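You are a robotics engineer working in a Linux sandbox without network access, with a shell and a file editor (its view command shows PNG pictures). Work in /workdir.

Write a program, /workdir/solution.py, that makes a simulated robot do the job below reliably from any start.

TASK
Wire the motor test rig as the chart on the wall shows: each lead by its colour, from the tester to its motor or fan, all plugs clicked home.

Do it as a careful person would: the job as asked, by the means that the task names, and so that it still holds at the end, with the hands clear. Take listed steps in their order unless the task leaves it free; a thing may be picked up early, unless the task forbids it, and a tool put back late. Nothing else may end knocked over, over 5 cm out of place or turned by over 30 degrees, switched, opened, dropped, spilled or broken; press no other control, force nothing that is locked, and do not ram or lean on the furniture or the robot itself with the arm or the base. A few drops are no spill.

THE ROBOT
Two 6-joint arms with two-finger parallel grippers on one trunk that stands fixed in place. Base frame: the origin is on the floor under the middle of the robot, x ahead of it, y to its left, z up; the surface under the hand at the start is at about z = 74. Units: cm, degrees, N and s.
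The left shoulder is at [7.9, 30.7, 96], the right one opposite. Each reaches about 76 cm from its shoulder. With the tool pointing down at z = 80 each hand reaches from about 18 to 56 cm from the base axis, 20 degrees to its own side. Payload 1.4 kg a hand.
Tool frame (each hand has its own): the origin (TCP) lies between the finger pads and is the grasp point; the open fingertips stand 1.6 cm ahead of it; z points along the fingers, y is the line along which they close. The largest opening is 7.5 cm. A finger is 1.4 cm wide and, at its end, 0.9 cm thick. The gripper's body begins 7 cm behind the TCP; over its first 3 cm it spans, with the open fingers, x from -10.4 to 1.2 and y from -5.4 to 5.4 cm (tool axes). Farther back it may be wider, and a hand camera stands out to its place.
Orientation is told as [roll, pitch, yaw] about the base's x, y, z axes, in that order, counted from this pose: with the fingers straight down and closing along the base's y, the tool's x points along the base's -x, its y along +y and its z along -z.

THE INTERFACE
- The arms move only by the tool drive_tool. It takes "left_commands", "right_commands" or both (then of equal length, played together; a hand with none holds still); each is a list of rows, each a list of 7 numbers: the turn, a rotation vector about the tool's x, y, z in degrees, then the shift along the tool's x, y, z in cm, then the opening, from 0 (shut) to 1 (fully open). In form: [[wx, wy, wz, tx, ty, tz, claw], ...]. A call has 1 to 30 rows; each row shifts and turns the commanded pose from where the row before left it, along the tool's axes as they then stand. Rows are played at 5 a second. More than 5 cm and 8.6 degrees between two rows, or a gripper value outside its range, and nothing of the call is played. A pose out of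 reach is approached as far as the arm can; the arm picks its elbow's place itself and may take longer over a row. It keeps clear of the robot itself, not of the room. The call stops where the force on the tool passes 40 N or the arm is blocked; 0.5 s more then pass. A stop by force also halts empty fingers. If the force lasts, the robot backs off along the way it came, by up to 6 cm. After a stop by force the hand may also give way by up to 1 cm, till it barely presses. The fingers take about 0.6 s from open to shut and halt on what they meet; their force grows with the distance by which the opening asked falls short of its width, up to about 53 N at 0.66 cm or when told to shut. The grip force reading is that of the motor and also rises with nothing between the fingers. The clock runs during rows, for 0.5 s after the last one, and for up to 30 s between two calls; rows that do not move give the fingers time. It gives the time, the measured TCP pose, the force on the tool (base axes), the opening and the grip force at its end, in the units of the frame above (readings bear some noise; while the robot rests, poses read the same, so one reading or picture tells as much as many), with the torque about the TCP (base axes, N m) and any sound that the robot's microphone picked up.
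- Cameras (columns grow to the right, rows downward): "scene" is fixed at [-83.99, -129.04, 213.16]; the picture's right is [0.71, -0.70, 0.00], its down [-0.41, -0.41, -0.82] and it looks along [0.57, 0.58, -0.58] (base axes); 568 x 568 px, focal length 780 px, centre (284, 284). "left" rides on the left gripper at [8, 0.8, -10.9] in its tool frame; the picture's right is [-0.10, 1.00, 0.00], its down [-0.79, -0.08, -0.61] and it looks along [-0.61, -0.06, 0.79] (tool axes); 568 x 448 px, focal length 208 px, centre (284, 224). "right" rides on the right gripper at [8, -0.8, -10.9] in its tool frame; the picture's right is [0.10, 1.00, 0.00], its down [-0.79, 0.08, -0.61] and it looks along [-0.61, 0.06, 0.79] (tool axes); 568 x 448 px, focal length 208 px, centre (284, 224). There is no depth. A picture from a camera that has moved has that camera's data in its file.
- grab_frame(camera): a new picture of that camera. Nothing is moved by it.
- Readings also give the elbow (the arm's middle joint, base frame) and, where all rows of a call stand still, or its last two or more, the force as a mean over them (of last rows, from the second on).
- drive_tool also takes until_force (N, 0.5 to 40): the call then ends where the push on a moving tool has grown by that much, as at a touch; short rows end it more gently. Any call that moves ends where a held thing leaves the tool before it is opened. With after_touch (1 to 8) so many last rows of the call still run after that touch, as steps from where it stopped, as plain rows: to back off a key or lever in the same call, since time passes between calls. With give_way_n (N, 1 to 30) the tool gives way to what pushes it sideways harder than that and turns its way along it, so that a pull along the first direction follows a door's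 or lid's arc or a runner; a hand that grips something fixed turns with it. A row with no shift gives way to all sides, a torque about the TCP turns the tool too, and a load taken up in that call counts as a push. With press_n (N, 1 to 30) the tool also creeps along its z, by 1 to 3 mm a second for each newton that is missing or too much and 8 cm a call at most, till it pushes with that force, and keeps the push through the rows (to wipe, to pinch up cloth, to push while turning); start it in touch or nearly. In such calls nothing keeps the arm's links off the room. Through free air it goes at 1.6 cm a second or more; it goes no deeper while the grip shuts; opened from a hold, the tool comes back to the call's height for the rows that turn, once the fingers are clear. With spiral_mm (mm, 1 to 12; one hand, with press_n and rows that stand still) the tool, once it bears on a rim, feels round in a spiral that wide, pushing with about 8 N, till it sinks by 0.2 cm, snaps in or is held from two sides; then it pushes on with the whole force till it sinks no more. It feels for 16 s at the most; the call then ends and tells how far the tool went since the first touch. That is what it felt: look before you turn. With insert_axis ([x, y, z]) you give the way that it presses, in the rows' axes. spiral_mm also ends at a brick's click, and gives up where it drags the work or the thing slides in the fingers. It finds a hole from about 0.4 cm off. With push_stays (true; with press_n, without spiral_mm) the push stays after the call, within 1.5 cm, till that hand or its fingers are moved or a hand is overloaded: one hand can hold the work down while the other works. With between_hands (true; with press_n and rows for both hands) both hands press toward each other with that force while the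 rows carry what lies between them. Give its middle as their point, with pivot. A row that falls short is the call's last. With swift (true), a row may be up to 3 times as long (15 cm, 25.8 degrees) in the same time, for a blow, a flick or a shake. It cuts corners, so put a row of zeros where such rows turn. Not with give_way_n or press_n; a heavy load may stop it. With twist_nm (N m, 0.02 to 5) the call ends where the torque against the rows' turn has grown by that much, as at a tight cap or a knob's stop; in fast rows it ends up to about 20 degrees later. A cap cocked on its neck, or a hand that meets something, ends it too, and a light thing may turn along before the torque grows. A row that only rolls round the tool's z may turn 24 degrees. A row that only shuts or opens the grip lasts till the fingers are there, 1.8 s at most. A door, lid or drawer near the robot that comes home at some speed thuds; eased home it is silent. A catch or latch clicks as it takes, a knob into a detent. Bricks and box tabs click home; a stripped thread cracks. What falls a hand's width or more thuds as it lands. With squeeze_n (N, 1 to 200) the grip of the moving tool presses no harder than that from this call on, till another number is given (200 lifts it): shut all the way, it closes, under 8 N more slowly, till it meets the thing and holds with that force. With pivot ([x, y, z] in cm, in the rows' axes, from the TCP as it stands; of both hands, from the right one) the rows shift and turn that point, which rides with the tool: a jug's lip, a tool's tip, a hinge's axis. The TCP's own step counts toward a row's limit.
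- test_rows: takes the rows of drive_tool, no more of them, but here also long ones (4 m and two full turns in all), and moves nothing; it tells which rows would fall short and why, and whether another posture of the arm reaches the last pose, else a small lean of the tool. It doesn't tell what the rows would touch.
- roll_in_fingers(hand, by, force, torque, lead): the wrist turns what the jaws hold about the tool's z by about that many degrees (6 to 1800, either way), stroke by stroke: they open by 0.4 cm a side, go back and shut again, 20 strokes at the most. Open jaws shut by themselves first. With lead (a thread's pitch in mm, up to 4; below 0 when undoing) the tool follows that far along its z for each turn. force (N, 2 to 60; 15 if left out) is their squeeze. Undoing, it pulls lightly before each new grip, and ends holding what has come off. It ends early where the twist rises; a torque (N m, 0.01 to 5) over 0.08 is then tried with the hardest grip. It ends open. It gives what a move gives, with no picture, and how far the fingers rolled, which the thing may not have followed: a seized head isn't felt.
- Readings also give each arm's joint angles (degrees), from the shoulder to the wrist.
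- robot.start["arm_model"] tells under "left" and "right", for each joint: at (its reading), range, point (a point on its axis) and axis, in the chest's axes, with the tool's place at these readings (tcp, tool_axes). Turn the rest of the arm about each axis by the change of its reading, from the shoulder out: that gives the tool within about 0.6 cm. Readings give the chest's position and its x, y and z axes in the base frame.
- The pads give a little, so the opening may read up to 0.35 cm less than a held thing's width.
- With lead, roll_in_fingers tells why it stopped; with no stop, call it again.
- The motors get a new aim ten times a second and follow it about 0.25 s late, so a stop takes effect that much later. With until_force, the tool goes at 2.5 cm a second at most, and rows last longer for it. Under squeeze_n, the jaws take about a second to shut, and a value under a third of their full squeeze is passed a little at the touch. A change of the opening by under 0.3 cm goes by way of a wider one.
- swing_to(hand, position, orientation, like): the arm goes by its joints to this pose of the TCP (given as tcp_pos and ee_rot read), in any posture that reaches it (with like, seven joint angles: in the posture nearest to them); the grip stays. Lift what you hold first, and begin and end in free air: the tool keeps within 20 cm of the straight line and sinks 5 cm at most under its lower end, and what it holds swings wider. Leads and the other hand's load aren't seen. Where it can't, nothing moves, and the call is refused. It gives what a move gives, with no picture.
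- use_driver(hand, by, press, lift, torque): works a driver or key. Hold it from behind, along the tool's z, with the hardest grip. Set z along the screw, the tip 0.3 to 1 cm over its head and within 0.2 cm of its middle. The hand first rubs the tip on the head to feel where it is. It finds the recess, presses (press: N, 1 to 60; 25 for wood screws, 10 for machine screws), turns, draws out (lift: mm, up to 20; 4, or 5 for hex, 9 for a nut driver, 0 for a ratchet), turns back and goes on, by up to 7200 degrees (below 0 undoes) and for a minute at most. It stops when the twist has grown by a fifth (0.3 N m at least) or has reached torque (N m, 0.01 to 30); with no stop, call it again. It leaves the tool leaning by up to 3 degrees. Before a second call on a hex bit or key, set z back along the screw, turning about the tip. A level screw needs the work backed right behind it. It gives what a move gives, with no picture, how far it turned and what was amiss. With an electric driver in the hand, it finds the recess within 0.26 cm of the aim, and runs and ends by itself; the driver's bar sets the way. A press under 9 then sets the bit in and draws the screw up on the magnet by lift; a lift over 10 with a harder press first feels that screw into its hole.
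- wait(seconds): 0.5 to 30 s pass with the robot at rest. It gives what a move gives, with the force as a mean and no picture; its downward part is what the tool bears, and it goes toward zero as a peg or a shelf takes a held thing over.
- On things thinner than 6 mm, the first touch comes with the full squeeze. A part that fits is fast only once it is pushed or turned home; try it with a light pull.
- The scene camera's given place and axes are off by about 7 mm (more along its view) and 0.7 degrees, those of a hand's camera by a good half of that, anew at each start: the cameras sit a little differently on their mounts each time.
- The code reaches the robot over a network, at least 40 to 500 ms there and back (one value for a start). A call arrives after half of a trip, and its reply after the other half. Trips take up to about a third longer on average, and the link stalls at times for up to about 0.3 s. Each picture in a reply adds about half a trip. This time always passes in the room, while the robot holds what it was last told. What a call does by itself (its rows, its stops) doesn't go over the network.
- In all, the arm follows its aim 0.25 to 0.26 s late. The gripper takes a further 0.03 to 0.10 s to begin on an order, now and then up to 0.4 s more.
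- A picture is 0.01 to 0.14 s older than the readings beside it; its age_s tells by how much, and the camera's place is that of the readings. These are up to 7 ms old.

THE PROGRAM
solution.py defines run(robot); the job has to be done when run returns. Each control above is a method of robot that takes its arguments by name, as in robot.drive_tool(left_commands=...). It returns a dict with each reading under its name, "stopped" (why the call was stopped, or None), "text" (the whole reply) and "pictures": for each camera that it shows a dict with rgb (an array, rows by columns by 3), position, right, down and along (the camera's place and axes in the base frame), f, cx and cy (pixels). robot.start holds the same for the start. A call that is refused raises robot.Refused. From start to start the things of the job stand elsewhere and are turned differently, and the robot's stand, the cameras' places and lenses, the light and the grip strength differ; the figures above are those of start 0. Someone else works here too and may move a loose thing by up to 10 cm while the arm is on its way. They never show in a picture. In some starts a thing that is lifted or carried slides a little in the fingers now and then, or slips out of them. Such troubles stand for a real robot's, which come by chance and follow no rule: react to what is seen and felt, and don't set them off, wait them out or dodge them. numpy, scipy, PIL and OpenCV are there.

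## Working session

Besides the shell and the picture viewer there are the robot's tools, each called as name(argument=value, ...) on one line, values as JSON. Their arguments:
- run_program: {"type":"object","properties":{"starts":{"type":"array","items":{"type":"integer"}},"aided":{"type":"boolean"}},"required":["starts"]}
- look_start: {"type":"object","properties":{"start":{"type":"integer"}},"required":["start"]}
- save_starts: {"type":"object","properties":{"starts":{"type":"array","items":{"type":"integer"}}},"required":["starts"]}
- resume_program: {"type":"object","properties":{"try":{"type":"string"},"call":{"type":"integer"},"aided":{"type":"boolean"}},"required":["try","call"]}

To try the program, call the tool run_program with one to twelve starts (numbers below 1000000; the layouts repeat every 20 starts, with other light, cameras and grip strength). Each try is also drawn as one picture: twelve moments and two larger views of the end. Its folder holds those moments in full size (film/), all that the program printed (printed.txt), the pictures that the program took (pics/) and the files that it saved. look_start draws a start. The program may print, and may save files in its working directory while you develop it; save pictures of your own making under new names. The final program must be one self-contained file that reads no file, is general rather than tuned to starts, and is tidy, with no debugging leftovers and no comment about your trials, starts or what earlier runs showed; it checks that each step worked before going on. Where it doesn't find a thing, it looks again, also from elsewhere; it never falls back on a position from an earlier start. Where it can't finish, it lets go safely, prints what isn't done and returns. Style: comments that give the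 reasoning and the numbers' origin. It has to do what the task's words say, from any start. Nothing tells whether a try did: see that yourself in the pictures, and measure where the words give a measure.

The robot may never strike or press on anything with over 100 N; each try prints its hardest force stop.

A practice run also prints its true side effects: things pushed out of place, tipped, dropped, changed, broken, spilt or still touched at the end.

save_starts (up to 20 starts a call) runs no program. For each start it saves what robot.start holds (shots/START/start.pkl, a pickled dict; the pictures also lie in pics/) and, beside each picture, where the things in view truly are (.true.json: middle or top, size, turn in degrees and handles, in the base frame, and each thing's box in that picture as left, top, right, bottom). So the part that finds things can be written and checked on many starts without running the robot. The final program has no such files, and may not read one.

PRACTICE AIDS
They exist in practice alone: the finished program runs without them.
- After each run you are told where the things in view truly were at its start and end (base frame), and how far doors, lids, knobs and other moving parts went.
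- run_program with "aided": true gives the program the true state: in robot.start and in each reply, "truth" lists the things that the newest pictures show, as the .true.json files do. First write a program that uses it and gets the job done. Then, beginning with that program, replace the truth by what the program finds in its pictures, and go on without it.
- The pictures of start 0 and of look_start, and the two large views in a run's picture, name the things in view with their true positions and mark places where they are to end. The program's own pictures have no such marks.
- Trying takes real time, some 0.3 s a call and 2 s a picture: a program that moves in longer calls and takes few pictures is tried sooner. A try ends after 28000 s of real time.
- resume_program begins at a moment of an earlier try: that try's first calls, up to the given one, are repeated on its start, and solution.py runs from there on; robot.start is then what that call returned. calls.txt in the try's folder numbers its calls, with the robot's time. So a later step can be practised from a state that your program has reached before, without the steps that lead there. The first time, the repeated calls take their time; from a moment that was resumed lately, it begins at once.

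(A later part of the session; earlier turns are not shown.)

```bash
cd /workdir && ls && wc -l src/*.py && cat src/a_vision.py
```

```text
ba0.py
ba1.py
ba2.py
ba3.py
c1.py
c10.py
c11.py
c12.py
c2.py
c3.py
c4.py
c4b.py
c5.py
c6.py
c7.py
c8.py
c9.py
cal1.pkl
cases.pkl
det.py
ds.py
dv.py
edg.py
exp1.py
exp2.py
exp3.py
exp4.py
exp5.py
exp6.py
ih.py
inhand.pkl
k1.py
k2.py
k3.py
ld.py
lib0.py
m1.py
m2.py
m3.py
mk.sh
mont.py
montage.py
p1.py
pics
plugs4.pkl
pr.py
prof.out
prof.py
r1.py
reg4.pkl
rigm.py
runs
shots
solution.py
src
src_v1
src_v2
start0
sv.py
t1.py
t2.py
t3.py
t4.py
top.py
true4.pkl
view
z1.py
  749 src/a_vision.py
  294 src/b_arm.py
  693 src/c_job.py
   93 src/dev.py
 1829 total
import heapq
import itertools
from collections import Counter, namedtuple
from functools import lru_cache

import cv2
import numpy as np
from scipy import ndimage
from scipy.spatial import ConvexHull
from scipy.spatial.transform import Rotation

# --------------------------------------------------------------------------
# Poses: 4 x 4 matrices, cm and degrees. "Rig frame": the origin is the middle
# of the tester's Z socket, x goes into the sockets, y to the left, z up.
# --------------------------------------------------------------------------


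def pose(xyz=(0, 0, 0), roll=0.0, pitch=0.0, yaw=0.0):
    T = np.eye(4)
    T[:3, :3] = Rotation.from_euler("xyz", [roll, pitch, yaw], degrees=True).as_matrix()
    T[:3, 3] = xyz
    return T


def from_step(step):
    """The pose for a shift (cm) and a rotation vector (degrees)."""
    T = np.eye(4)
    T[:3, :3] = cv2.Rodrigues(np.radians(np.asarray(step[3:], float)))[0]
    T[:3, 3] = step[:3]
    return T


def to_step(T):
    return np.r_[T[:3, 3], Rotation.from_matrix(T[:3, :3]).as_rotvec(degrees=True)]


def inv(T):
    out = np.eye(4)
    out[:3, :3] = T[:3, :3].T
    out[:3, 3] = -T[:3, 3] @ T[:3, :3]
    return out


def apply(T, points):
    return np.asarray(points, float) @ T[:3, :3].T + T[:3, 3]


def shifted(T, xyz):
    return pose(xyz) @ T


def heading(T):
    return np.degrees(np.arctan2(T[1, 0], T[0, 0]))


def level(T):
    return pose(T[:3, 3], yaw=heading(T))


def dip(T):
    """By how many degrees the x axis points down."""
    return -np.degrees(np.arcsin(np.clip(T[2, 0], -1, 1)))


def wrap(degrees):
    return (degrees + 180) % 360 - 180


def jacobian(function, x, h=1e-3):
    at = function(x)
    return at, np.array([(function(x + d) - at) / h for d in np.eye(len(x)) * h]).T


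def ramp(value, zero, one):
    return np.clip((value - zero) / (one - zero), 0, 1)


DOWN = pose(pitch=180)  # the tool's axes at ee_rot = [0, 0, 0]

# --------------------------------------------------------------------------
# The things of the job
# --------------------------------------------------------------------------

CHANNELS = ("X", "Y", "Z", "E", "FAN")  # the chart's rows, from the top
COLOURS = ("red", "green", "blue", "yellow", "white")

# The rig is one rigid unit. All ten sockets lie in its front plane (x = 0) at
# one height; these are their y, and the cap height of the label over each.
SOCKETS = {
    ("tester", "X"): (7.41, 1.60), ("tester", "Y"): (3.70, 1.60), ("tester", "Z"): (0.0, 1.60),
    ("tester", "E"): (-3.70, 1.60), ("tester", "FAN"): (-7.41, 1.06),
    ("load", "X"): (22.24, 1.79), ("load", "Y"): (14.78, 1.79), ("load", "Z"): (-14.76, 1.86),
    ("load", "E"): (-21.31, 1.86), ("load", "FAN"): (-27.87, 1.41),
}
LABEL_Z = 2.26  # the labels' middle over the sockets' middle
MAT_Z = -4.05   # the mat that the leads lie on
RIG_TOP = 3.7   # the top of the tester and of the motors' plates
WALL_X = 18.0   # the wall with the chart; only the scale of the chart's picture depends on it

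# A plug, in its own frame (x toward the nose, origin in the body's middle).
BODY = (2.2, 1.6, 1.2)
NOSE = (0.8, 1.1, 0.6)
BOOT = 0.9      # the black cone behind the body
CABLE = 0.4     # thickness

# The labels' bold sans letters as outlines, in hundredths of their height.
GLYPHS = {
    "X": [[(74, 0), (49, 40), (23, 0), (1, 0), (36, 53), (4, 100), (26, 100), (49, 65), (71, 100),
           (93, 100), (62, 53), (96, 0)]],
    "Y": [[(59, 41), (59, 0), (38, 0), (38, 41), (2, 100), (24, 100), (48, 58), (73, 100), (95, 100)]],
    "Z": [[(85, 0), (4, 0), (4, 15), (58, 84), (10, 84), (10, 100), (82, 100), (82, 85), (28, 16), (85, 16)]],
    "E": [[(10, 0), (10, 100), (88, 100), (88, 84), (31, 84), (31, 59), (84, 59), (84, 43), (31, 43),
           (31, 16), (91, 16), (91, 0)]],
    "FAN": [[(31, 84), (31, 53), (82, 53), (82, 37), (31, 37), (31, 0), (10, 0), (10, 100), (83, 100), (83, 84)],
            [(161, 0), (152, 26), (114, 26), (105, 0), (84, 0), (121, 100), (146, 100), (182, 0)],
            [(133, 85), (119, 41), (148, 41)],
            [(256, 0), (214, 75), (214, 0), (195, 0), (195, 100), (219, 100), (262, 25), (262, 100),
             (281, 100), (281, 0)]],
}

# The right hand's open fingers as its camera sees their outline (tool frame);
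# the left hand is its mirror image.
FINGER_OUTLINE = [
    [(0.65, 6.21, -5.99), (0.61, 3.68, 1.33)],
    [(0.45, 3.75, 1.46), (-0.72, 3.70, 1.28), (-4.30, 3.91, -2.72)],
    [(0.34, -6.20, -6.78), (0.47, -6.11, -4.98), (0.53, -4.47, -1.20), (0.47, -4.02, 1.58)],
    [(0.32, -3.75, 1.67), (-1.01, -3.70, 0.99), (-3.83, -3.84, -2.34)],
]
# A hull round one finger (y counted outward from its pad) and round the palm.
FINGER_HULL = [(0.55, 0, 1.7), (-0.9, 0, 1.5), (0.55, 0.35, 1.7), (-0.9, 0.35, 1.5), (0.6, 2.45, -4.9),
               (1.0, 0, -6.8), (-8.0, 0, -6.8), (1.0, 2.6, -6.8), (-8.0, 2.6, -6.8)]
PALM_HULL = list(itertools.product((-10.4, 1.3), (-5.6, 5.6), (-14.0, -6.4)))
OPENING = 7.5


class Solid:
    """A convex body: its corners, faces and edges."""

    def __init__(self, corners, creased=True):
        self.corners = np.array(corners, float)
        hull = ConvexHull(self.corners)
        self.faces = hull.equations
        self.creased = creased
        self.edges = [(*np.delete(triangle, k), i, j)
                      for i, (triangle, neighbours) in enumerate(zip(hull.simplices, hull.neighbors))
                      for k, j in enumerate(neighbours)
                      if j > i and self.faces[i, :3] @ self.faces[j, :3] < 0.9999]

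    def hides(self, points, eye):
        a = points @ self.faces[:, :3].T + self.faces[:, 3]
        b = self.faces[:, :3] @ eye + self.faces[:, 3]
        t = a / np.where(abs(a - b) < 1e-9, 1e-9, a - b)
        return np.where(a > b, t, 0).max(1).clip(0) < np.where(a < b, t, 1).min(1).clip(None, 1) - 1e-4


def block(x0, x1, width, height):
    return Solid(list(itertools.product((x0, x1), (-width / 2, width / 2), (-height / 2, height / 2))))


def cone(x0, r0, x1, r1):
    return Solid([(x, r * np.cos(a), r * np.sin(a)) for x, r in ((x0, r0), (x1, r1))
                  for a in np.arange(12) * np.pi / 6], creased=False)


HALF = BODY[0] / 2
TIP = HALF + NOSE[0]
LYING_Z = MAT_Z + BODY[2] / 2
# The body's rounded edges draw its outline in, most where it meets its own shadow.
PLUG_PARTS = (block(-HALF + 0.01, HALF - 0.01, BODY[1] - 0.03, BODY[2] - 0.1),
              block(HALF, TIP, NOSE[1], NOSE[2]),
              cone(-HALF, 0.37, -HALF - BOOT, 0.26))
PLUG_CORNERS = np.vstack([part.corners for part in PLUG_PARTS])
PLUG_ROOM = block(-HALF - 0.15, TIP + 0.15, BODY[1] + 0.3, BODY[2] + 0.3)
CABLE_START = cone(-HALF - BOOT, 0.3, -HALF - BOOT - 3, 0.5)  # widens, as the cable may bend

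# --------------------------------------------------------------------------
# Pictures
# --------------------------------------------------------------------------


class View:
    """A hand camera's picture and that camera's pose `cam` in the rig frame."""

    def __init__(self, picture, cam):
        self.rgb = np.asarray(picture["rgb"])
        self.f = picture["f"]
        self.centre = np.array([picture["cx"], picture["cy"]]) - 0.5
        self.cam = cam
        self.grey = self.rgb.astype(np.float32).mean(2)
        # The root evens out the contrast of edges in light and in shade.
        self.even = np.sqrt(self.rgb.astype(np.float32) * 255)
        self.free = np.ones(self.grey.shape, np.uint8)  # 0 where the hand is in the way
        self.located = False
        self._likeness = None

    @property
    def eye(self):
        return self.cam[:3, 3]

    def depth(self, points):
        return (np.asarray(points) - self.eye) @ self.cam[:3, 2]

    def pixels(self, points, cam=None):
        cam = self.cam if cam is None else cam
        c = (np.asarray(points) - cam[:3, 3]) @ cam[:3, :3]
        return c[..., :2] / np.maximum(c[..., 2:], 1e-2) * self.f + self.centre

    def inside(self, uv, margin=2):
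        h, w = self.grey.shape
        return (uv > margin).all(-1) & (uv < (w - 1 - margin, h - 1 - margin)).all(-1)

    def on_plane(self, uv, axis, level, cam=None):
        """Where the rays through these pixels meet the plane point[axis] = level."""
        cam = self.cam if cam is None else cam
        uv = np.asarray(uv, float)
        rays = np.concatenate([(uv - self.centre) / self.f, np.ones(uv.shape[:-1] + (1,))], -1) @ cam[:3, :3].T
        along = rays[..., axis:axis + 1]
        return cam[:3, 3] + rays * (level - cam[axis, 3]) / np.where(abs(along) < 1e-6, 1e-6, along)

    def cover(self, points, margin=2):
        hull = cv2.convexHull(self.pixels(points).round().astype(np.int32))
        cv2.fillConvexPoly(self.free, hull, 0)
        cv2.polylines(self.free, [hull], True, 0, 2 * margin)

    def sample(self, image, uv, how=cv2.INTER_CUBIC):
        uv = np.clip(uv, -1e4, 1e4).astype(np.float32)
        return cv2.remap(image, uv[..., 0], uv[..., 1], how, borderMode=cv2.BORDER_REPLICATE)

    def front_patch(self, middle, shape, pitch):
        """A square-on picture of the rig's front plane, and which of it is seen."""
        y, z = np.meshgrid(middle[1] - (np.arange(shape[1]) - (shape[1] - 1) / 2) * pitch,
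                           middle[2] - (np.arange(shape[0]) - (shape[0] - 1) / 2) * pitch)
        uv = self.pixels(np.stack([0 * y, y, z], -1))
        return self.sample(self.grey, uv), self.inside(uv) & (self.sample(self.free, uv, cv2.INTER_NEAREST) > 0)

    def front_pixel_size(self, middle):
        spans = self.pixels(middle + np.array([[0, 0.1, 0], [0, 0, 0.1]])) - self.pixels(middle)
        return 0.1 / np.sqrt(abs(np.linalg.det(spans)) + 1e-6)

    @property
    def likeness(self):
        """For each lead colour, and for "dark", how much each pixel looks like it (0 to 1).

        Colours go by ratios of channels, which shade leaves alone; the limits lie between
        the leads' dyes and the nearest other thing (the wooden board, the blue-grey mat).
        White and dark go by the brightness against the surroundings."""
        if self._likeness is None:
            rgb = self.rgb.astype(np.float32) + 4
            r, g, b = cv2.split(rgb)
            low, high = rgb.min(2), rgb.max(2)

            def around(a):
                small = cv2.resize(a, None, fx=0.25, fy=0.25, interpolation=cv2.INTER_AREA)
                return cv2.resize(cv2.medianBlur(small.clip(1, 255).astype(np.uint8), 25), a.shape[::-1])

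            self._likeness = {
                "red": ramp(1 - np.maximum(g, b) / r, 0.4, 0.6),
                "green": ramp(1 - np.maximum(r, b) / g, 0.1, 0.25),
                "blue": ramp(1 - np.maximum(r, g) / b, 0.24, 0.4),
                "yellow": ramp(1 - b / np.minimum(r, g), 0.42, 0.65) * ramp(g / r, 0.55, 0.65),
                "white": ramp(low / around(low), 1.15, 1.5) * ramp(low / high, 0.6, 0.7),
                "dark": ramp(high / around(high), 0.75, 0.5),
            }
        return self._likeness


def robust_fit(misses, start, spread, weights, scale, group=1):
    """Least squares with a prior (zero mean, covariance `spread`) in which misses beyond
    `scale` count less and less. Gives the result, its covariance and each miss's weight."""
    x, prior = np.array(start, float), np.linalg.inv(spread)
    trust = np.ones(len(weights))
    for round_ in range(5):
        r, J = jacobian(misses, x)
        if round_:
            trust = np.repeat(1 / (1 + (r.reshape(-1, group) ** 2).sum(1) / scale ** 2), group)
        w = weights * trust
        information = J.T @ (J * w[:, None]) + prior
        x -= np.linalg.solve(information, J.T @ (w * r) + prior @ x)
    return x, np.linalg.inv(information), trust[::group]


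def find_edges(view, ends, reach):
    """For short lines in the picture, the nearest strong edge within `reach` pixels across
    each: a point on it, the line's normal and how clear the edge is (0 to 1)."""
    along = ends[:, 1] - ends[:, 0]
    normal = along[:, ::-1] * [1, -1] / np.linalg.norm(along, axis=1, keepdims=True)
    across = np.arange(-reach - 1, reach + 1.01, 0.5)
    uv = (ends[:, None, None, 0] + np.linspace(0, 1, 5)[:, None, None] * along[:, None, None]
          + across[:, None] * normal[:, None, None])
    profile = view.sample(view.even, uv.reshape(-1, len(across), 2)).reshape(len(ends), 5, -1, 3).mean(1)
    slope = np.linalg.norm(profile[:, 2:] - profile[:, :-2], axis=2)
    across, mid = across[2:-2], slope[:, 1:-1]
    score = ((mid >= slope[:, :-2]) & (mid >= slope[:, 2:])) * np.sqrt(mid) * np.exp(-0.5 * (across / reach) ** 2)
    k, i = score.argmax(1), np.arange(len(ends))
    a, b, c = slope[i, k], slope[i, k + 1], slope[i, k + 2]
    offset = np.clip(across[k] + 0.25 * (a - c) / np.minimum(a - 2 * b + c, -1e-6), -reach, reach)
    clear = b / (b + 8) * (score.max(1) > 0) * view.inside(ends.mean(1))  # 8: a few times the grain
    return ends.mean(1) + normal * offset[:, None], normal, clear


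def split(a, b, count):
    """An edge in `count` pieces, without its ends, where other edges blur in."""
    t = np.linspace(0.08, 0.92, count + 1)[:, None]
    points = np.asarray(a) * (1 - t) + np.asarray(b) * t
    return np.stack([points[:-1], points[1:]], 1)


# --------------------------------------------------------------------------
# Where the camera is: on the hand (by the fingers), to the rig (by the labels)
# --------------------------------------------------------------------------


def find_mount(view, mirror):
    """The camera's true pose in the tool frame from the open fingers' outline, or None.
    Here view.cam is the given pose in the tool frame."""
    given = view.cam
    lines = [np.array(line) * [1, mirror, 1] for line in FINGER_OUTLINE]
    pieces = np.vstack([split(a, b, max(2, int(np.linalg.norm(view.pixels(a) - view.pixels(b)) / 7)))
                        for line in lines for a, b in zip(line, line[1:])])
    middles = pieces.mean(1)
    along = np.diff(view.pixels(pieces), axis=1)[:, 0]
    normal = along[:, ::-1] * [1, -1] / np.linalg.norm(along, axis=1, keepdims=True)
    smooth = cv2.GaussianBlur(view.even.mean(2), (0, 0), 1.2)
    slopes = np.dstack([cv2.Sobel(smooth, -1, 1, 0), cv2.Sobel(smooth, -1, 0, 1)]) / 8
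    # The mount is off by some 4 mm: try shifts up to three times that.
    shifts = np.array(list(itertools.product(np.arange(-1.2, 1.21, 0.08), repeat=3)))
    found = view.sample(slopes, view.pixels(middles - shifts[:, None]), cv2.INTER_LINEAR)
< truncated lines 401-558 >
...np.vstack(seen)


def fit_plug(view, T, spread, start=(0,) * 6):
    """Moves a plug's pose till its edges lie on the picture's. `spread` tells how far it
    may go (cm and degrees, own axes). Gives the pose and the share of edges that fit."""
    x = np.array(start, float)
    for reach in (2.5, 2, 1.5):
        now = T @ from_step(x)
        pieces = plug_edges(view, now)
        if len(pieces) < 6:
            return T, 0.0
        uv, normal, clear = find_edges(view, view.pixels(apply(now, pieces)), reach)
        middles = pieces.mean(1)
        x, _, trust = robust_fit(lambda s: ((view.pixels(apply(T @ from_step(s), middles)) - uv) * normal).sum(1),
                                 x, np.diag(np.square(spread)), clear / 0.4 ** 2, 0.35 * reach)
    return T @ from_step(x), float((clear * trust).mean())


def colour_match(view, colour, poses, slack=0.0):
    """Which of these poses, all at one place, best shows as a body of this colour with a white
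    nose and a black boot, shifted by up to `slack` cm: its misfit (0: perfect, 1: nothing
    there), the pixel that its middle then has, and the pose."""
    middle, per_cm = view.pixels(poses[0][:3, 3]), view.f / max(view.depth(poses[0][:3, 3]), 3)
    zoom = min(1, 7 / per_cm)   # 7 pixels a centimetre are enough
    ring = 0.3 * per_cm * zoom  # a rim round the plug must be free of it
    corners = (view.pixels(np.array([apply(T, PLUG_CORNERS) for T in poses])) - middle) * zoom
    half = int(min(np.abs(corners).max() + ring, 30)) + 2
    size, white, slack = 2 * half + 1, 255 * (colour == "white"), int(np.ceil(slack * per_cm * zoom))
    drawings = []
    for T, points in zip(poses, np.round((((corners + half + 0.5) * 3 - 0.5) * 4).clip(-8000, 8000)).astype(np.int32)):
        body, nose, boot = map(cv2.convexHull, np.split(points, (8, 16)))
        parts = [(nose, (white, 255, 0, 255)), (body, (255, white, 0, 255)), (boot, (0, 0, 255, 255))]
        fine = np.zeros((3 * size, 3 * size, 4), np.uint8)  # the three colours, and what counts
        cv2.polylines(fine, [body, nose, boot], True, (0, 0, 0, 255), max(1, int(6 * ring)), shift=2)
        for hull, paint in parts[::-1 if apply(inv(T), view.eye)[0] > 0 else 1]:
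            cv2.fillConvexPoly(fine, hull, paint, shift=2)
        drawings.append(cv2.resize(fine, (size, size), interpolation=cv2.INTER_AREA))
    drawings = np.float32(drawings).transpose(0, 3, 1, 2) / 255
    model = drawings[:, :3].reshape(len(poses), -1)
    weight = (drawings[:, 3:] * np.float32([1, 0.6, 0.6])[:, None, None]).reshape(len(poses), -1)
    uv = middle + (np.dstack(np.indices((size + 2 * slack,) * 2)[::-1]) - half - slack) / zoom
    patch = np.dstack([view.sample(view.likeness[name], uv, cv2.INTER_LINEAR) for name in (colour, "white", "dark")])
    shown = np.lib.stride_tricks.sliding_window_view(patch, (size, size), (0, 1)).reshape(-1, model.shape[1])
    misfit = 1 + (shown ** 2 @ weight.T - 2 * (shown @ (weight * model).T)) / (weight * model ** 2).sum(1)
    row, column, best = np.unravel_index(misfit.argmin(), (2 * slack + 1, 2 * slack + 1, len(poses)))
    return float(misfit.min()), middle + (np.array([column, row]) - slack) / zoom, poses[best]


class Plug:
    """A plug as seen: its colour, pose and how well it matched (good from about 0.2 up)."""

    def __init__(self, colour, T, score):
        self.colour, self.T, self.score = colour, T, score

    @property
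    def place(self):
        return self.T[:3, 3]

    @property
    def on_side(self):
        return abs(self.T[2, 1]) > abs(self.T[2, 2])


# Roll and pitch in which a plug is looked for: flat or on its side, else propped up by a cable.
LYING = ((0, 0), (90, 0))
PROPPED = ((0, 20), (90, 20), (0, -15), (45, 20), (-45, 20), (0, 45), (90, 45))


def match_plug(view, colour, uv, roll, pitch):
    """The plug that best fits the picture near this pixel, resting on the mat in about this attitude."""
    height = MAT_Z - apply(pose(roll=roll, pitch=pitch), PLUG_CORNERS)[:, 2].min()
    place = view.on_plane(uv, 2, height)
    misfit, uv, T = colour_match(view, colour, [pose(place, roll, pitch, yaw) for yaw in range(0, 360, 15)], 0.8)
    T = shifted(T, view.on_plane(uv, 2, height) - place)
    if misfit > 0.7:
        return Plug(colour, T, -misfit)
    turns = (12, 12, 12) if (roll, pitch) in PROPPED else (3, 12, 3) if roll else (3, 3, 12)
    T, fit = fit_plug(view, T, (0.6, 0.6, 0.6, *turns))
    return Plug(colour, T, fit - colour_match(view, colour, [T])[0])


def find_plugs(view, colour, count=2, near=None):
    """The plugs of this colour that lie on the bench, the clearest first. `count` are expected;
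    with `near`, within 2.5 cm of that place."""
    ground = view.on_plane(np.dstack(np.indices(view.grey.shape)[::-1]), 2, LYING_Z)
    depth = view.depth(ground)
    bench = (depth > 3) & (depth < 55) & (ground[..., 0] < 0.5) & (ground[..., 0] > -45) & (view.free > 0)
    # Plugs are where the colour is thicker than a cable (radius 0.2) can be.
    blob = ((view.likeness[colour] > 0.5) & bench).astype(np.uint8)
    radius = cv2.distanceTransform(blob, cv2.DIST_L2, 5) * depth / view.f
    cores, number = ndimage.label(radius > 0.42)
    found = []
    for core in (cores == k for k in range(1, number + 1)):
        place = np.average(ground[core], 0, radius[core] ** 4)
        if radius[core].max() < 1.8 and (near is None or np.linalg.norm((place - near)[:2]) < 2.5):
            uv = view.pixels(place)
            found.append((max((match_plug(view, colour, uv, *attitude) for attitude in LYING), key=score), uv))
    plugs = []
    for rank, (plug, uv) in enumerate(sorted(found, key=lambda pair: -pair[0].score)):
        if rank < count and -0.8 < plug.score < 0.35 and np.linalg.norm(plug.place - view.eye) < 28:
            propped = max((match_plug(view, colour, uv, *attitude) for attitude in PROPPED), key=score)
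            plug = propped if propped.score > plug.score + 0.06 else plug
        if plug.score > 0 and view.inside(view.pixels(plug.place), 6):
            plugs.append(plug)
    return distinct(plugs, 1.4)


def score(plug):
    return plug.score


def distinct(plugs, apart):
    """The plugs by falling score, without those that repeat a better one."""
    plugs = sorted(plugs, key=score, reverse=True)
    return [plug for k, plug in enumerate(plugs)
            if all(np.linalg.norm(plug.place - better.place) > apart for better in plugs[:k])]


def follow_plug(view, plug, spread):
    """A plug that was seen a moment ago, in a new view; None if it is gone. In the hand's
    shadow white looks like any grey, so that plug is known by its edges alone."""
    _, uv, _ = colour_match(view, plug.colour, [plug.T], 0.6)
    ray = np.r_[(uv - view.centre) / view.f, 1]
    centred = shifted(plug.T, apply(view.cam, ray * view.depth(plug.place)) - plug.place)
    T, fit = max((fit_plug(view, plug.T, spread, to_step(inv(plug.T) @ start)) for start in (plug.T, centred)),
                 key=lambda result: result[1])
    coloured = plug.colour == "white" or colour_share(view, plug.colour, T) > 0.25
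    return Plug(plug.colour, T, fit) if fit > 0.3 and coloured else None


def colour_share(view, colour, T):
    """How much of the body's outline at pose T is filled with this colour."""
    inner = np.array(list(itertools.product(np.linspace(-0.42, 0.42, 5), repeat=3))) * BODY
    return view.sample(view.likeness[colour], view.pixels(apply(T, inner))[None], cv2.INTER_LINEAR).mean()


# --------------------------------------------------------------------------
# Cables
# --------------------------------------------------------------------------


class Bench:
    """The bench from above, each place from the nearest view: where each lead's cable shows."""

    PITCH = 0.1
    PLACES = np.stack(np.meshgrid(np.arange(-34, -0.5, PITCH), np.arange(-46, 48, PITCH), MAT_Z + CABLE / 2,
                                  indexing="ij"), -1)[:, :, 0]
    # A thin cable blurs with the mat, but the way in which it shifts the mat's colour stays.
    # These are its angles in the plane of (red - green, yellow - blue).
    HUES = {"red": (-20, 45), "yellow": (50, 105), "green": (120, 190), "blue": (210, 285)}

    def __init__(self, views, plugs, older=None):
        """What these views don't show is kept from the `older` map."""
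        self.views, self.plugs = views, plugs
        self.masks = {colour: older.masks[colour].copy() if older else np.zeros(self.PLACES.shape[:2], np.uint8)
                      for colour in COLOURS}
        nearest = np.full(self.PLACES.shape[:2], 45.0)  # farther off, a cable is under two pixels wide
        for view in views:
            uv, distance = view.pixels(self.PLACES), np.linalg.norm(self.PLACES - view.eye, axis=2)
            better = (distance < nearest) & view.inside(uv) & (view.sample(view.free, uv, cv2.INTER_NEAREST) > 0)
            nearest[better] = distance[better]
            rgb = view.sample(view.rgb, uv, cv2.INTER_LINEAR)
            r, g, b = cv2.split(np.log((rgb + 8.0) / (cv2.medianBlur(rgb, 39) + 8.0)))  # 39: over twice a plug
            shift = r - g + 1j * ((r + g) / 2 - b)
            strength = {colour: abs(shift) * ((np.angle(shift, deg=True) - low) % 360 < high - low)
                        for colour, (low, high) in self.HUES.items()}
            strength["white"] = 1.7 * np.min([r, g, b], 0)
            for plug in plugs:
                for colour, part in ((plug.colour, PLUG_ROOM), ("white", PLUG_PARTS[1])):
                    outline = view.on_plane(view.pixels(apply(plug.T, part.corners)), 2, MAT_Z + CABLE / 2)
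                    hull = cv2.convexHull(np.array(self.cells(outline)[::-1], np.int32).T.copy())
                    cv2.fillConvexPoly(strength[colour], hull, 0)
                    cv2.polylines(strength[colour], [hull], True, 0, 4)
            for colour, s in strength.items():  # half the peak is where a blurred line truly ends
                self.masks[colour][better] = ((s > 0.22) & (s > 0.45 * cv2.dilate(s, np.ones((7, 7)))))[better]
        self.fresh = nearest < 45
        self.seen = self.fresh | (older.seen if older else False)

    def cells(self, points):
        cells = np.round((points - self.PLACES[0, 0])[:, :2] / self.PITCH).astype(int)
        return tuple(cells.clip(0, np.subtract(self.PLACES.shape[:2], 1)).T)

    def taken(self, points, colours=COLOURS):
        """The share of these places on the bench that leads of these colours take up."""
        return np.max([self.masks[colour][self.cells(points)] for colour in colours], 0).mean()

    def hanging(self, points, colours):
        """The same for places in the air, by the nearest view that shows most of them."""
        for view in sorted(self.views, key=lambda view: np.linalg.norm(view.eye - points.mean(0))):
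            uv = view.pixels(points)[None]
            seen = view.inside(uv) & (view.sample(view.free, uv, cv2.INTER_NEAREST) > 0)
            if colours and seen.mean() > 0.7:
                return np.max([view.sample(view.likeness[c], uv, cv2.INTER_LINEAR) > 0.3 for c in colours], 0)[seen].mean()
        return 0.0

    def pieces(self, colour):
        """The parts of a lead's cable that were just seen, without specks."""
        labels, count = ndimage.label(self.masks[colour] & self.fresh, np.ones((3, 3)))
        sizes = np.bincount(labels.ravel()) * self.PITCH ** 2
        return [(labels == k).astype(np.uint8) for k in range(1, count + 1) if sizes[k] > 0.6]

    def stacked(self):
        """(upper, lower) for leads that cross: the upper one shows in a break of the lower."""
        disc = cv2.getStructuringElement(cv2.MORPH_ELLIPSE, (2 * round(1.1 / self.PITCH) + 1,) * 2)
        pieces, shown = {colour: self.pieces(colour) for colour in COLOURS}, Counter()
        for lower in COLOURS:
            breaks = sum(cv2.dilate(piece, disc) for piece in pieces[lower]) > 1
            for upper in set(COLOURS) - {lower}:
                shown[upper, lower] = np.sum(breaks * sum(pieces[upper])) * self.PITCH ** 2
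        return {pair for pair, size in shown.items() if size > 0.15 + shown[pair[::-1]]}

    def cable(self, colour):
        """Poses along a lead's cable, a centimetre apart, with x along it and toward the rig."""
        points = self.PLACES[sum(self.pieces(colour), 0 * self.masks[colour]) > 0]
        found = []
        for point in points[::7]:
            near = points[np.linalg.norm(points - point, axis=1) < 1.3]
            (across, along), axes = np.linalg.eigh(np.cov(near[:, :2].T) if len(near) > 5 else np.eye(2))
            middle = near.mean(0)
            if across < 0.05 and along > 0.4 and all(np.linalg.norm(middle - T[:3, 3]) > 1 for T in found):
                found.append(pose(middle, yaw=np.degrees(np.arctan(axes[1, 1] / (axes[0, 1] or 1e-9)))))
        return found


# --------------------------------------------------------------------------
# The chart
# --------------------------------------------------------------------------


def read_chart(view):
    """The lead colour of each of the chart's rows, or None.

    Each row has a level bar in its lead's colour, with a caption over it, from the tester's
    socket to the load of the same name. The four dyed bars are found by colour. The white one
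    fills the gap that they leave in the even spacing; with no gap it is the last if a caption
    stands under the lowest dyed bar, else the first."""
    step = 0.15
    y, z = np.meshgrid(np.arange(40, -40, -step), np.arange(42, -8, -step))
    uv = view.pixels(np.stack([0 * y + WALL_X, y, z], -1))
    seen = view.inside(uv) & (view.on_plane(uv, 0, 0.0)[..., 2] > RIG_TOP)  # lower rays show the rig
    dyed = [colour for colour in COLOURS if colour != "white"]
    bars = np.array([cv2.blur(view.sample(view.likeness[colour], uv, cv2.INTER_LINEAR) * seen, (7, 3))
                     for colour in dyed])
    columns = np.flatnonzero((bars.max(1) > 0.25).all(0))
    if len(columns) * step < 8:  # less might miss the captions
        return None
    rows = bars.argmax(1)[:, columns]
    middle = np.median(rows, 1)
    gaps = np.diff(np.sort(middle))
    spacing = np.median(gaps)
    if not 2 < spacing * step < 7 or abs(gaps / spacing - np.round(gaps / spacing)).max() > 0.25:
        return None
    slots = np.round((middle - middle.min()) / spacing).astype(int)
    if slots.max() == 3:
        strokes = cv2.blur(abs(cv2.Sobel(view.sample(view.grey, uv), -1, 1, 0)), (1, 5))
        lettering = strokes[(rows + round(0.55 * spacing)).clip(0, len(z) - 1), columns].mean(1)
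        share = lettering[slots == 3][0] / np.median(lettering[slots < 3])
        if 0.35 < share < 0.55:
            return None
        slots += share < 0.5
    if slots.max() > 4 or len(set(slots)) < 4:
        return None
    named = dict(zip(slots, dyed))
    return {channel: named.get(slot, "white") for slot, channel in enumerate(CHANNELS)}
```

```bash
cd /workdir && cat src/b_arm.py
```

```text
# --------------------------------------------------------------------------
# The arms
# --------------------------------------------------------------------------


class Chain:
    """An arm's six joints, from robot.start["arm_model"]."""

    def __init__(self, model, chest):
        self.used = [k for k, axis in enumerate(model["axis"]) if any(axis)]
        self.at, self.limits, axes, self.points = (np.array(model[key], float)[self.used]
                                                   for key in ("at", "range", "axis", "point"))
        self.axes = axes / np.linalg.norm(axes, axis=1, keepdims=True)
        self.chest = chest
        self.tool = pose(model["tcp"])
        self.tool[:3, :3] = Rotation.from_matrix(np.array(model["tool_axes"]).T).as_matrix()

    def forward(self, angles):
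        """The tool's pose, and how it shifts and turns for a degree of each joint."""
        T, axes, points = self.chest, [], []
        for axis, point, turn in zip(self.axes, self.points, angles - self.at):
            axes.append(T[:3, :3] @ axis)
            points.append(apply(T, point))
            step = from_step(np.r_[0, 0, 0, axis * turn])
            step[:3, 3] = point - step[:3, :3] @ point
            T = T @ step
        T = T @ self.tool
        return T, np.hstack([np.radians(np.cross(axes, T[:3, 3] - np.array(points))), axes]).T

    def inverse(self, T, angles=None):
        """The joint angles that come closest to T, and the miss that is left. The search starts
        at `angles`, or in the usual posture: turned toward T, elbow up, wrist straight."""
        if angles is None:
            dx, dy, _ = T[:3, 3] - apply(self.chest, self.points[0])
            toward = np.degrees(np.arctan2(dy, dx))
            angles = np.array([toward, 30, 110, 20, 90, wrap(toward - heading(T @ pose(yaw=90)) + 90)])
        for _ in range(30):
            now, J = self.forward(angles)
            miss = np.r_[T[:3, 3] - now[:3, 3], to_step(T @ inv(now))[3:]]
            if np.abs(miss).max() < 1e-5:
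                break
            step = np.linalg.solve(J.T @ J + 1e-4 * np.eye(6), J.T @ miss)
            angles = angles + step * min(1, 15 / np.abs(step).max())
        return angles, np.linalg.norm(miss)


class Estimate:
    """A Kalman filter for what stands between the readings and the rig: the rig's place
    (x, y, z, yaw in the base frame) and, for each arm, the six joints' zero errors and a
    remainder at the tool (sag, play) that holds only near where it was seen."""

    RIG, RIG_SPREAD = (50.0, 0.0, 78.0, 0.0), (6.0, 6.0, 0.3, 8.0)  # just ahead, on the bench
    JOINT_SPREAD = (1.0, 1.5, 1.5, 3.0, 2.0, 3.0)  # adds up to the "2 to 6 degrees" at the tool
    LOCAL_SPREAD = np.array([0.15] * 3 + [0.35] * 3)
    LOCAL_RANGE = 25.0  # cm (or twice as many degrees) of travel in which the remainder changes

    def __init__(self):
        self.x = np.r_[self.RIG, np.zeros(24)]
        self.P = np.diag(np.r_[self.RIG_SPREAD, np.tile(np.r_[self.JOINT_SPREAD, self.LOCAL_SPREAD], 2)] ** 2)

    @staticmethod
    def joints(arm):
        return slice(4 + 12 * arm.index, 10 + 12 * arm.index)

    @staticmethod
    def local(arm):
        return slice(10 + 12 * arm.index, 16 + 12 * arm.index)

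    @property
    def rig(self):
        return pose(self.x[:3], yaw=self.x[3])

    def tool(self, arm, angles, x=None):
        """The true tool pose in the rig frame when the joints read `angles`."""
        x = self.x if x is None else x
        return (inv(pose(x[:3], yaw=x[3])) @ arm.chain.forward(angles + x[self.joints(arm)])[0]
                @ from_step(x[self.local(arm)]))

    def angles(self, arm, tool):
        """The joint readings at which the tool truly has this pose, and the miss."""
        angles, miss = arm.chain.inverse(self.rig @ tool @ inv(from_step(self.x[self.local(arm)])))
        return angles - self.x[self.joints(arm)], miss

    def forget(self, arm, travel):
        keep, part = np.exp(-travel / self.LOCAL_RANGE), self.local(arm)
        self.x[part] *= keep
        self.P[part] *= keep
        self.P[:, part] *= keep
        self.P[part, part] += np.diag(self.LOCAL_SPREAD ** 2) * (1 - keep ** 2)

    def learn(self, arm, angles, view, filled, starts):
        """Locates the view and takes that in. Tells whether it worked."""
        expected = view.cam
        _, J = jacobian(lambda x: to_step(inv(expected) @ self.tool(arm, angles, x) @ arm.mount), self.x)
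        spread = J @ self.P @ J.T
        doubt = np.sqrt(np.trace(spread[:3, :3])) + 0.4 * np.sqrt(np.trace(spread[3:, 3:]))  # cm at the rig
        best = None
        for start in starts:
            view.cam = expected
            result = locate(view, spread, float(np.clip(2 * doubt, 1.0, 7.0)), filled, J[:, :4] @ start)
            if result and (best is None or result[2] > best[2]):
                best = result
                if best[2] >= 10:
                    break
        view.located = best is not None and best[2] >= (6 if doubt > 2 else 3)
        view.cam = expected
        if view.located:
            step, left, _ = best
            view.cam = expected @ from_step(step)
            gain = self.P @ J.T @ np.linalg.inv(spread)
            change = gain @ step
            for _ in range(3):  # the first corrections are too large for one linear step
                change += gain @ (step - to_step(inv(expected) @ self.tool(arm, angles, self.x + change) @ arm.mount))
            self.x = self.x + change
            self.P = self.P - gain @ (spread - left) @ gain.T
        return view.located


class Setback(Exception):
    """A step didn't work; the job goes on from a new look."""


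class Arm:
    """One arm with its camera. Poses are true poses in the rig frame unless named "read"."""

    YIELD = np.array([0.72] * 3 + [5.7] * 3)  # degrees per N m: the wrist's motors are much the softer

    def __init__(self, robot, side, estimate):
        self.robot, self.side, self.estimate = robot, side, estimate
        self.index, self.outward = (0, 1) if side == "left" else (1, -1)
        start = robot.start
        chest = pose(start["chest position"])
        chest[:3, :3] = Rotation.from_matrix(np.array(start["chest axes"]).T).as_matrix()
        self.chain = Chain(start["arm_model"][side], chest)
        self.heard = Counter()
        self.take(start)
        self.command = self.seen_from = self.read
        self.claw = 1.0
        self.given_mount = self.mount = inv(self.read) @ self.camera_of(start["pictures"][side])
        self.calibrated = self.adrift = False

    @staticmethod
    def camera_of(picture):
        T = pose(picture["position"])
        T[:3, :3] = Rotation.from_matrix(np.array([picture[key] for key in ("right", "down", "along")]).T).as_matrix()
        return T

    def listen(self, reply):
        """Counts a latch taking ("snap") and one being pulled open ("pop")."""
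        self.heard.update(word for word in ("snap", "pop") if word in str(reply.get("heard")))
        return reply

    def take(self, reply):
        self.listen(reply)
        self.width = reply[self.side + "_width"]
        self.posture = reply[self.side + "_joint angles"]
        self.angles = np.array(self.posture, float)[self.chain.used]
        self.set_read(pose(reply[self.side + "_tcp_pos"], *reply[self.side + "_ee_rot"]) @ DOWN)

    def set_read(self, read):
        self.read = read
        self.angles, _ = self.chain.inverse(read, self.angles)  # finer than the joints' own readings

    @property
    def tool(self):
        return self.estimate.tool(self, self.angles)

    def read_for(self, tool):
        angles, miss = self.estimate.angles(self, tool)
        return self.chain.forward(angles)[0] if miss < 0.01 else self.estimate.rig @ tool

    def strain(self, *tools):
        """0 for poses well within reach, up to 1 near a joint's limit or with the arm
        stretched (where the hand can't be steered finely), and infinite beyond."""
        worst = 0
        for tool in tools:
            angles, miss = self.estimate.angles(self, tool)
            room = np.minimum(angles - self.chain.limits[:, 0], self.chain.limits[:, 1] - angles)
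            room[2] = min(room[2], angles[2] - 35)  # under 35 degrees the elbow is nearly straight
            if miss > 0.01 or room.min() < 3:
                return np.inf
            worst = max(worst, ramp(room.min(), 18, 3))
        return worst

    def rows(self, goals, step, turn):
        """Rows from the commanded pose along straight lines through these read poses."""
        rows, start = [], self.command
        for goal in goals:
            rotation, shift = to_step(inv(start) @ goal)[3:], goal[:3, 3] - start[:3, 3]
            count = int(max(1, np.ceil(np.linalg.norm(shift) / step), np.ceil(np.linalg.norm(rotation) / turn)))
            for _ in range(count):
                row = np.r_[shift / count @ start[:3, :3], rotation / count]
                rows.append([*row[3:].tolist(), *row[:3].tolist(), self.claw])
                start = start @ from_step(row)
        return rows

    def can_go(self, *goals):
        """Whether the arm gets through these poses without meeting the robot or a limit."""
        rows = self.rows([self.read_for(goal) for goal in goals], 30, 60)
        reply = self.listen(self.robot.test_rows(**{self.side + "_commands": rows}))
        return "fall short" not in reply["text"]

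    def drive(self, rows, **options):
        """Plays rows and keeps track of the commanded pose. Tells whether all went through."""
        for first in range(0, len(rows), 30):
            part = rows[first:first + 30]
            reply = self.robot.drive_tool(**{self.side + "_commands": part}, **options)
            self.take(reply)
            for row in part:
                self.command = self.command @ from_step(row[3:6] + row[:3])
            if reply["stopped"] or "out of reach" in reply["text"] or "measured one" in reply["text"]:
                self.command, self.adrift = self.read, True
                return False
        return True

    def go_read(self, *goals, step=3.0, turn=6.0, **options):
        return self.drive(self.rows(goals, step, turn), **options)

    def go(self, *goals, **options):
        return self.go_read(*map(self.read_for, goals), **options)

    def station(self, place):
        """Goes to a place (x, y, z, lean) in free air, given in the base frame for the left arm;
        the right one mirrors it. After a stop the commanded pose is only roughly known, and a
        move by the joints sets it anew."""
        x, y, z, lean = place
        goal = pose((x, y * self.outward, z), pitch=-lean) @ DOWN
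        if self.go_read(goal, step=4.0, turn=8.0) and self.adrift:
            try:
                self.take(self.robot.swing_to(hand=self.side, position=goal[:3, 3].tolist(), orientation=[0, -lean, 0],
                                              like=self.posture))
                self.adrift = False
            except self.robot.Refused:
                pass

    def nudge(self, goal, **options):
        """Moves the command by what the tool is short of the goal, which makes up for friction."""
        return self.go_read(self.command @ inv(self.read) @ self.read_for(goal), step=1.0, **options)

    def grip(self, opening):
        self.claw = opening / OPENING
        self.drive([[0, 0, 0, 0, 0, 0, self.claw]])

    def braced(self, tool, point, force):
        """The read pose to ask for so that the tool stays at `tool` while it pushes toward the
        sockets with `force` at `point`: each joint is asked beyond by as much as it will yield."""
        angles, _ = self.estimate.angles(self, tool)
        _, J = self.chain.forward(angles)
        turn = self.estimate.rig[:3, :3]
        push, lever = turn[:, 0] * force, turn @ (point - tool[:3, 3])
        torques = (np.degrees(J[:3].T @ push) + J[3:].T @ np.cross(lever, push)) / 100  # N m
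        return self.chain.forward(angles + self.YIELD * torques)[0]

    def press(self, way, home, point):
        """Slides through the poses `way`, then pushes toward `home` ever harder, till a latch is
        heard (it takes 6 to 14 N) or the hand tips, as it does on a flat face. Tells whether it was."""
        lag, before = self.command @ inv(self.read), self.heard["snap"]
        going = self.go_read(*(lag @ self.read_for(T) for T in way), step=0.15)
        for force in (3, 6, 10, 14, 18):
            if going and self.heard["snap"] == before and np.linalg.norm(to_step(inv(home) @ self.tool)[3:]) < 3:
                going = self.go_read(lag @ self.braced(home, point, force), step=0.3, turn=1.0)
        self.go_read(lag @ self.read_for(home), step=0.6, turn=2.0)
        return self.heard["snap"] > before

    def picture(self):
        return self.listen(self.robot.grab_frame(camera=self.side))["pictures"][self.side]

    def calibrate(self):
        """Finds the camera's true mount from the fully open fingers."""
        self.take(self.robot.wait(seconds=0.5))
        picture = self.picture()
        self.given_mount = inv(self.read) @ self.camera_of(picture)
        mount = find_mount(View(picture, self.given_mount), -self.outward)
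        self.calibrated = mount is not None
        self.mount = mount if self.calibrated else self.given_mount

    def look(self, filled=(), held=None, starts=((0, 0, 0, 0),)):
        """A new view, located by the rig's labels where they show."""
        picture = self.picture()
        self.set_read(self.camera_of(picture) @ inv(self.given_mount))
        moved = to_step(inv(self.seen_from) @ self.read)
        self.estimate.forget(self, 0.5 + np.linalg.norm(moved[:3]) + np.linalg.norm(moved[3:]) / 2)
        self.seen_from = self.read
        tool = self.tool
        view = View(picture, tool @ self.mount)
        for side in (1, -1):
            view.cover(apply(tool, (np.array(FINGER_HULL) + (0, self.width / 2, 0)) * (1, side, 1)))
        view.cover(apply(tool, PALM_HULL))
        if held is not None:
            view.cover(apply(tool @ held, PLUG_CORNERS))
        self.estimate.learn(self, self.angles, view, filled, starts)
        return view
```

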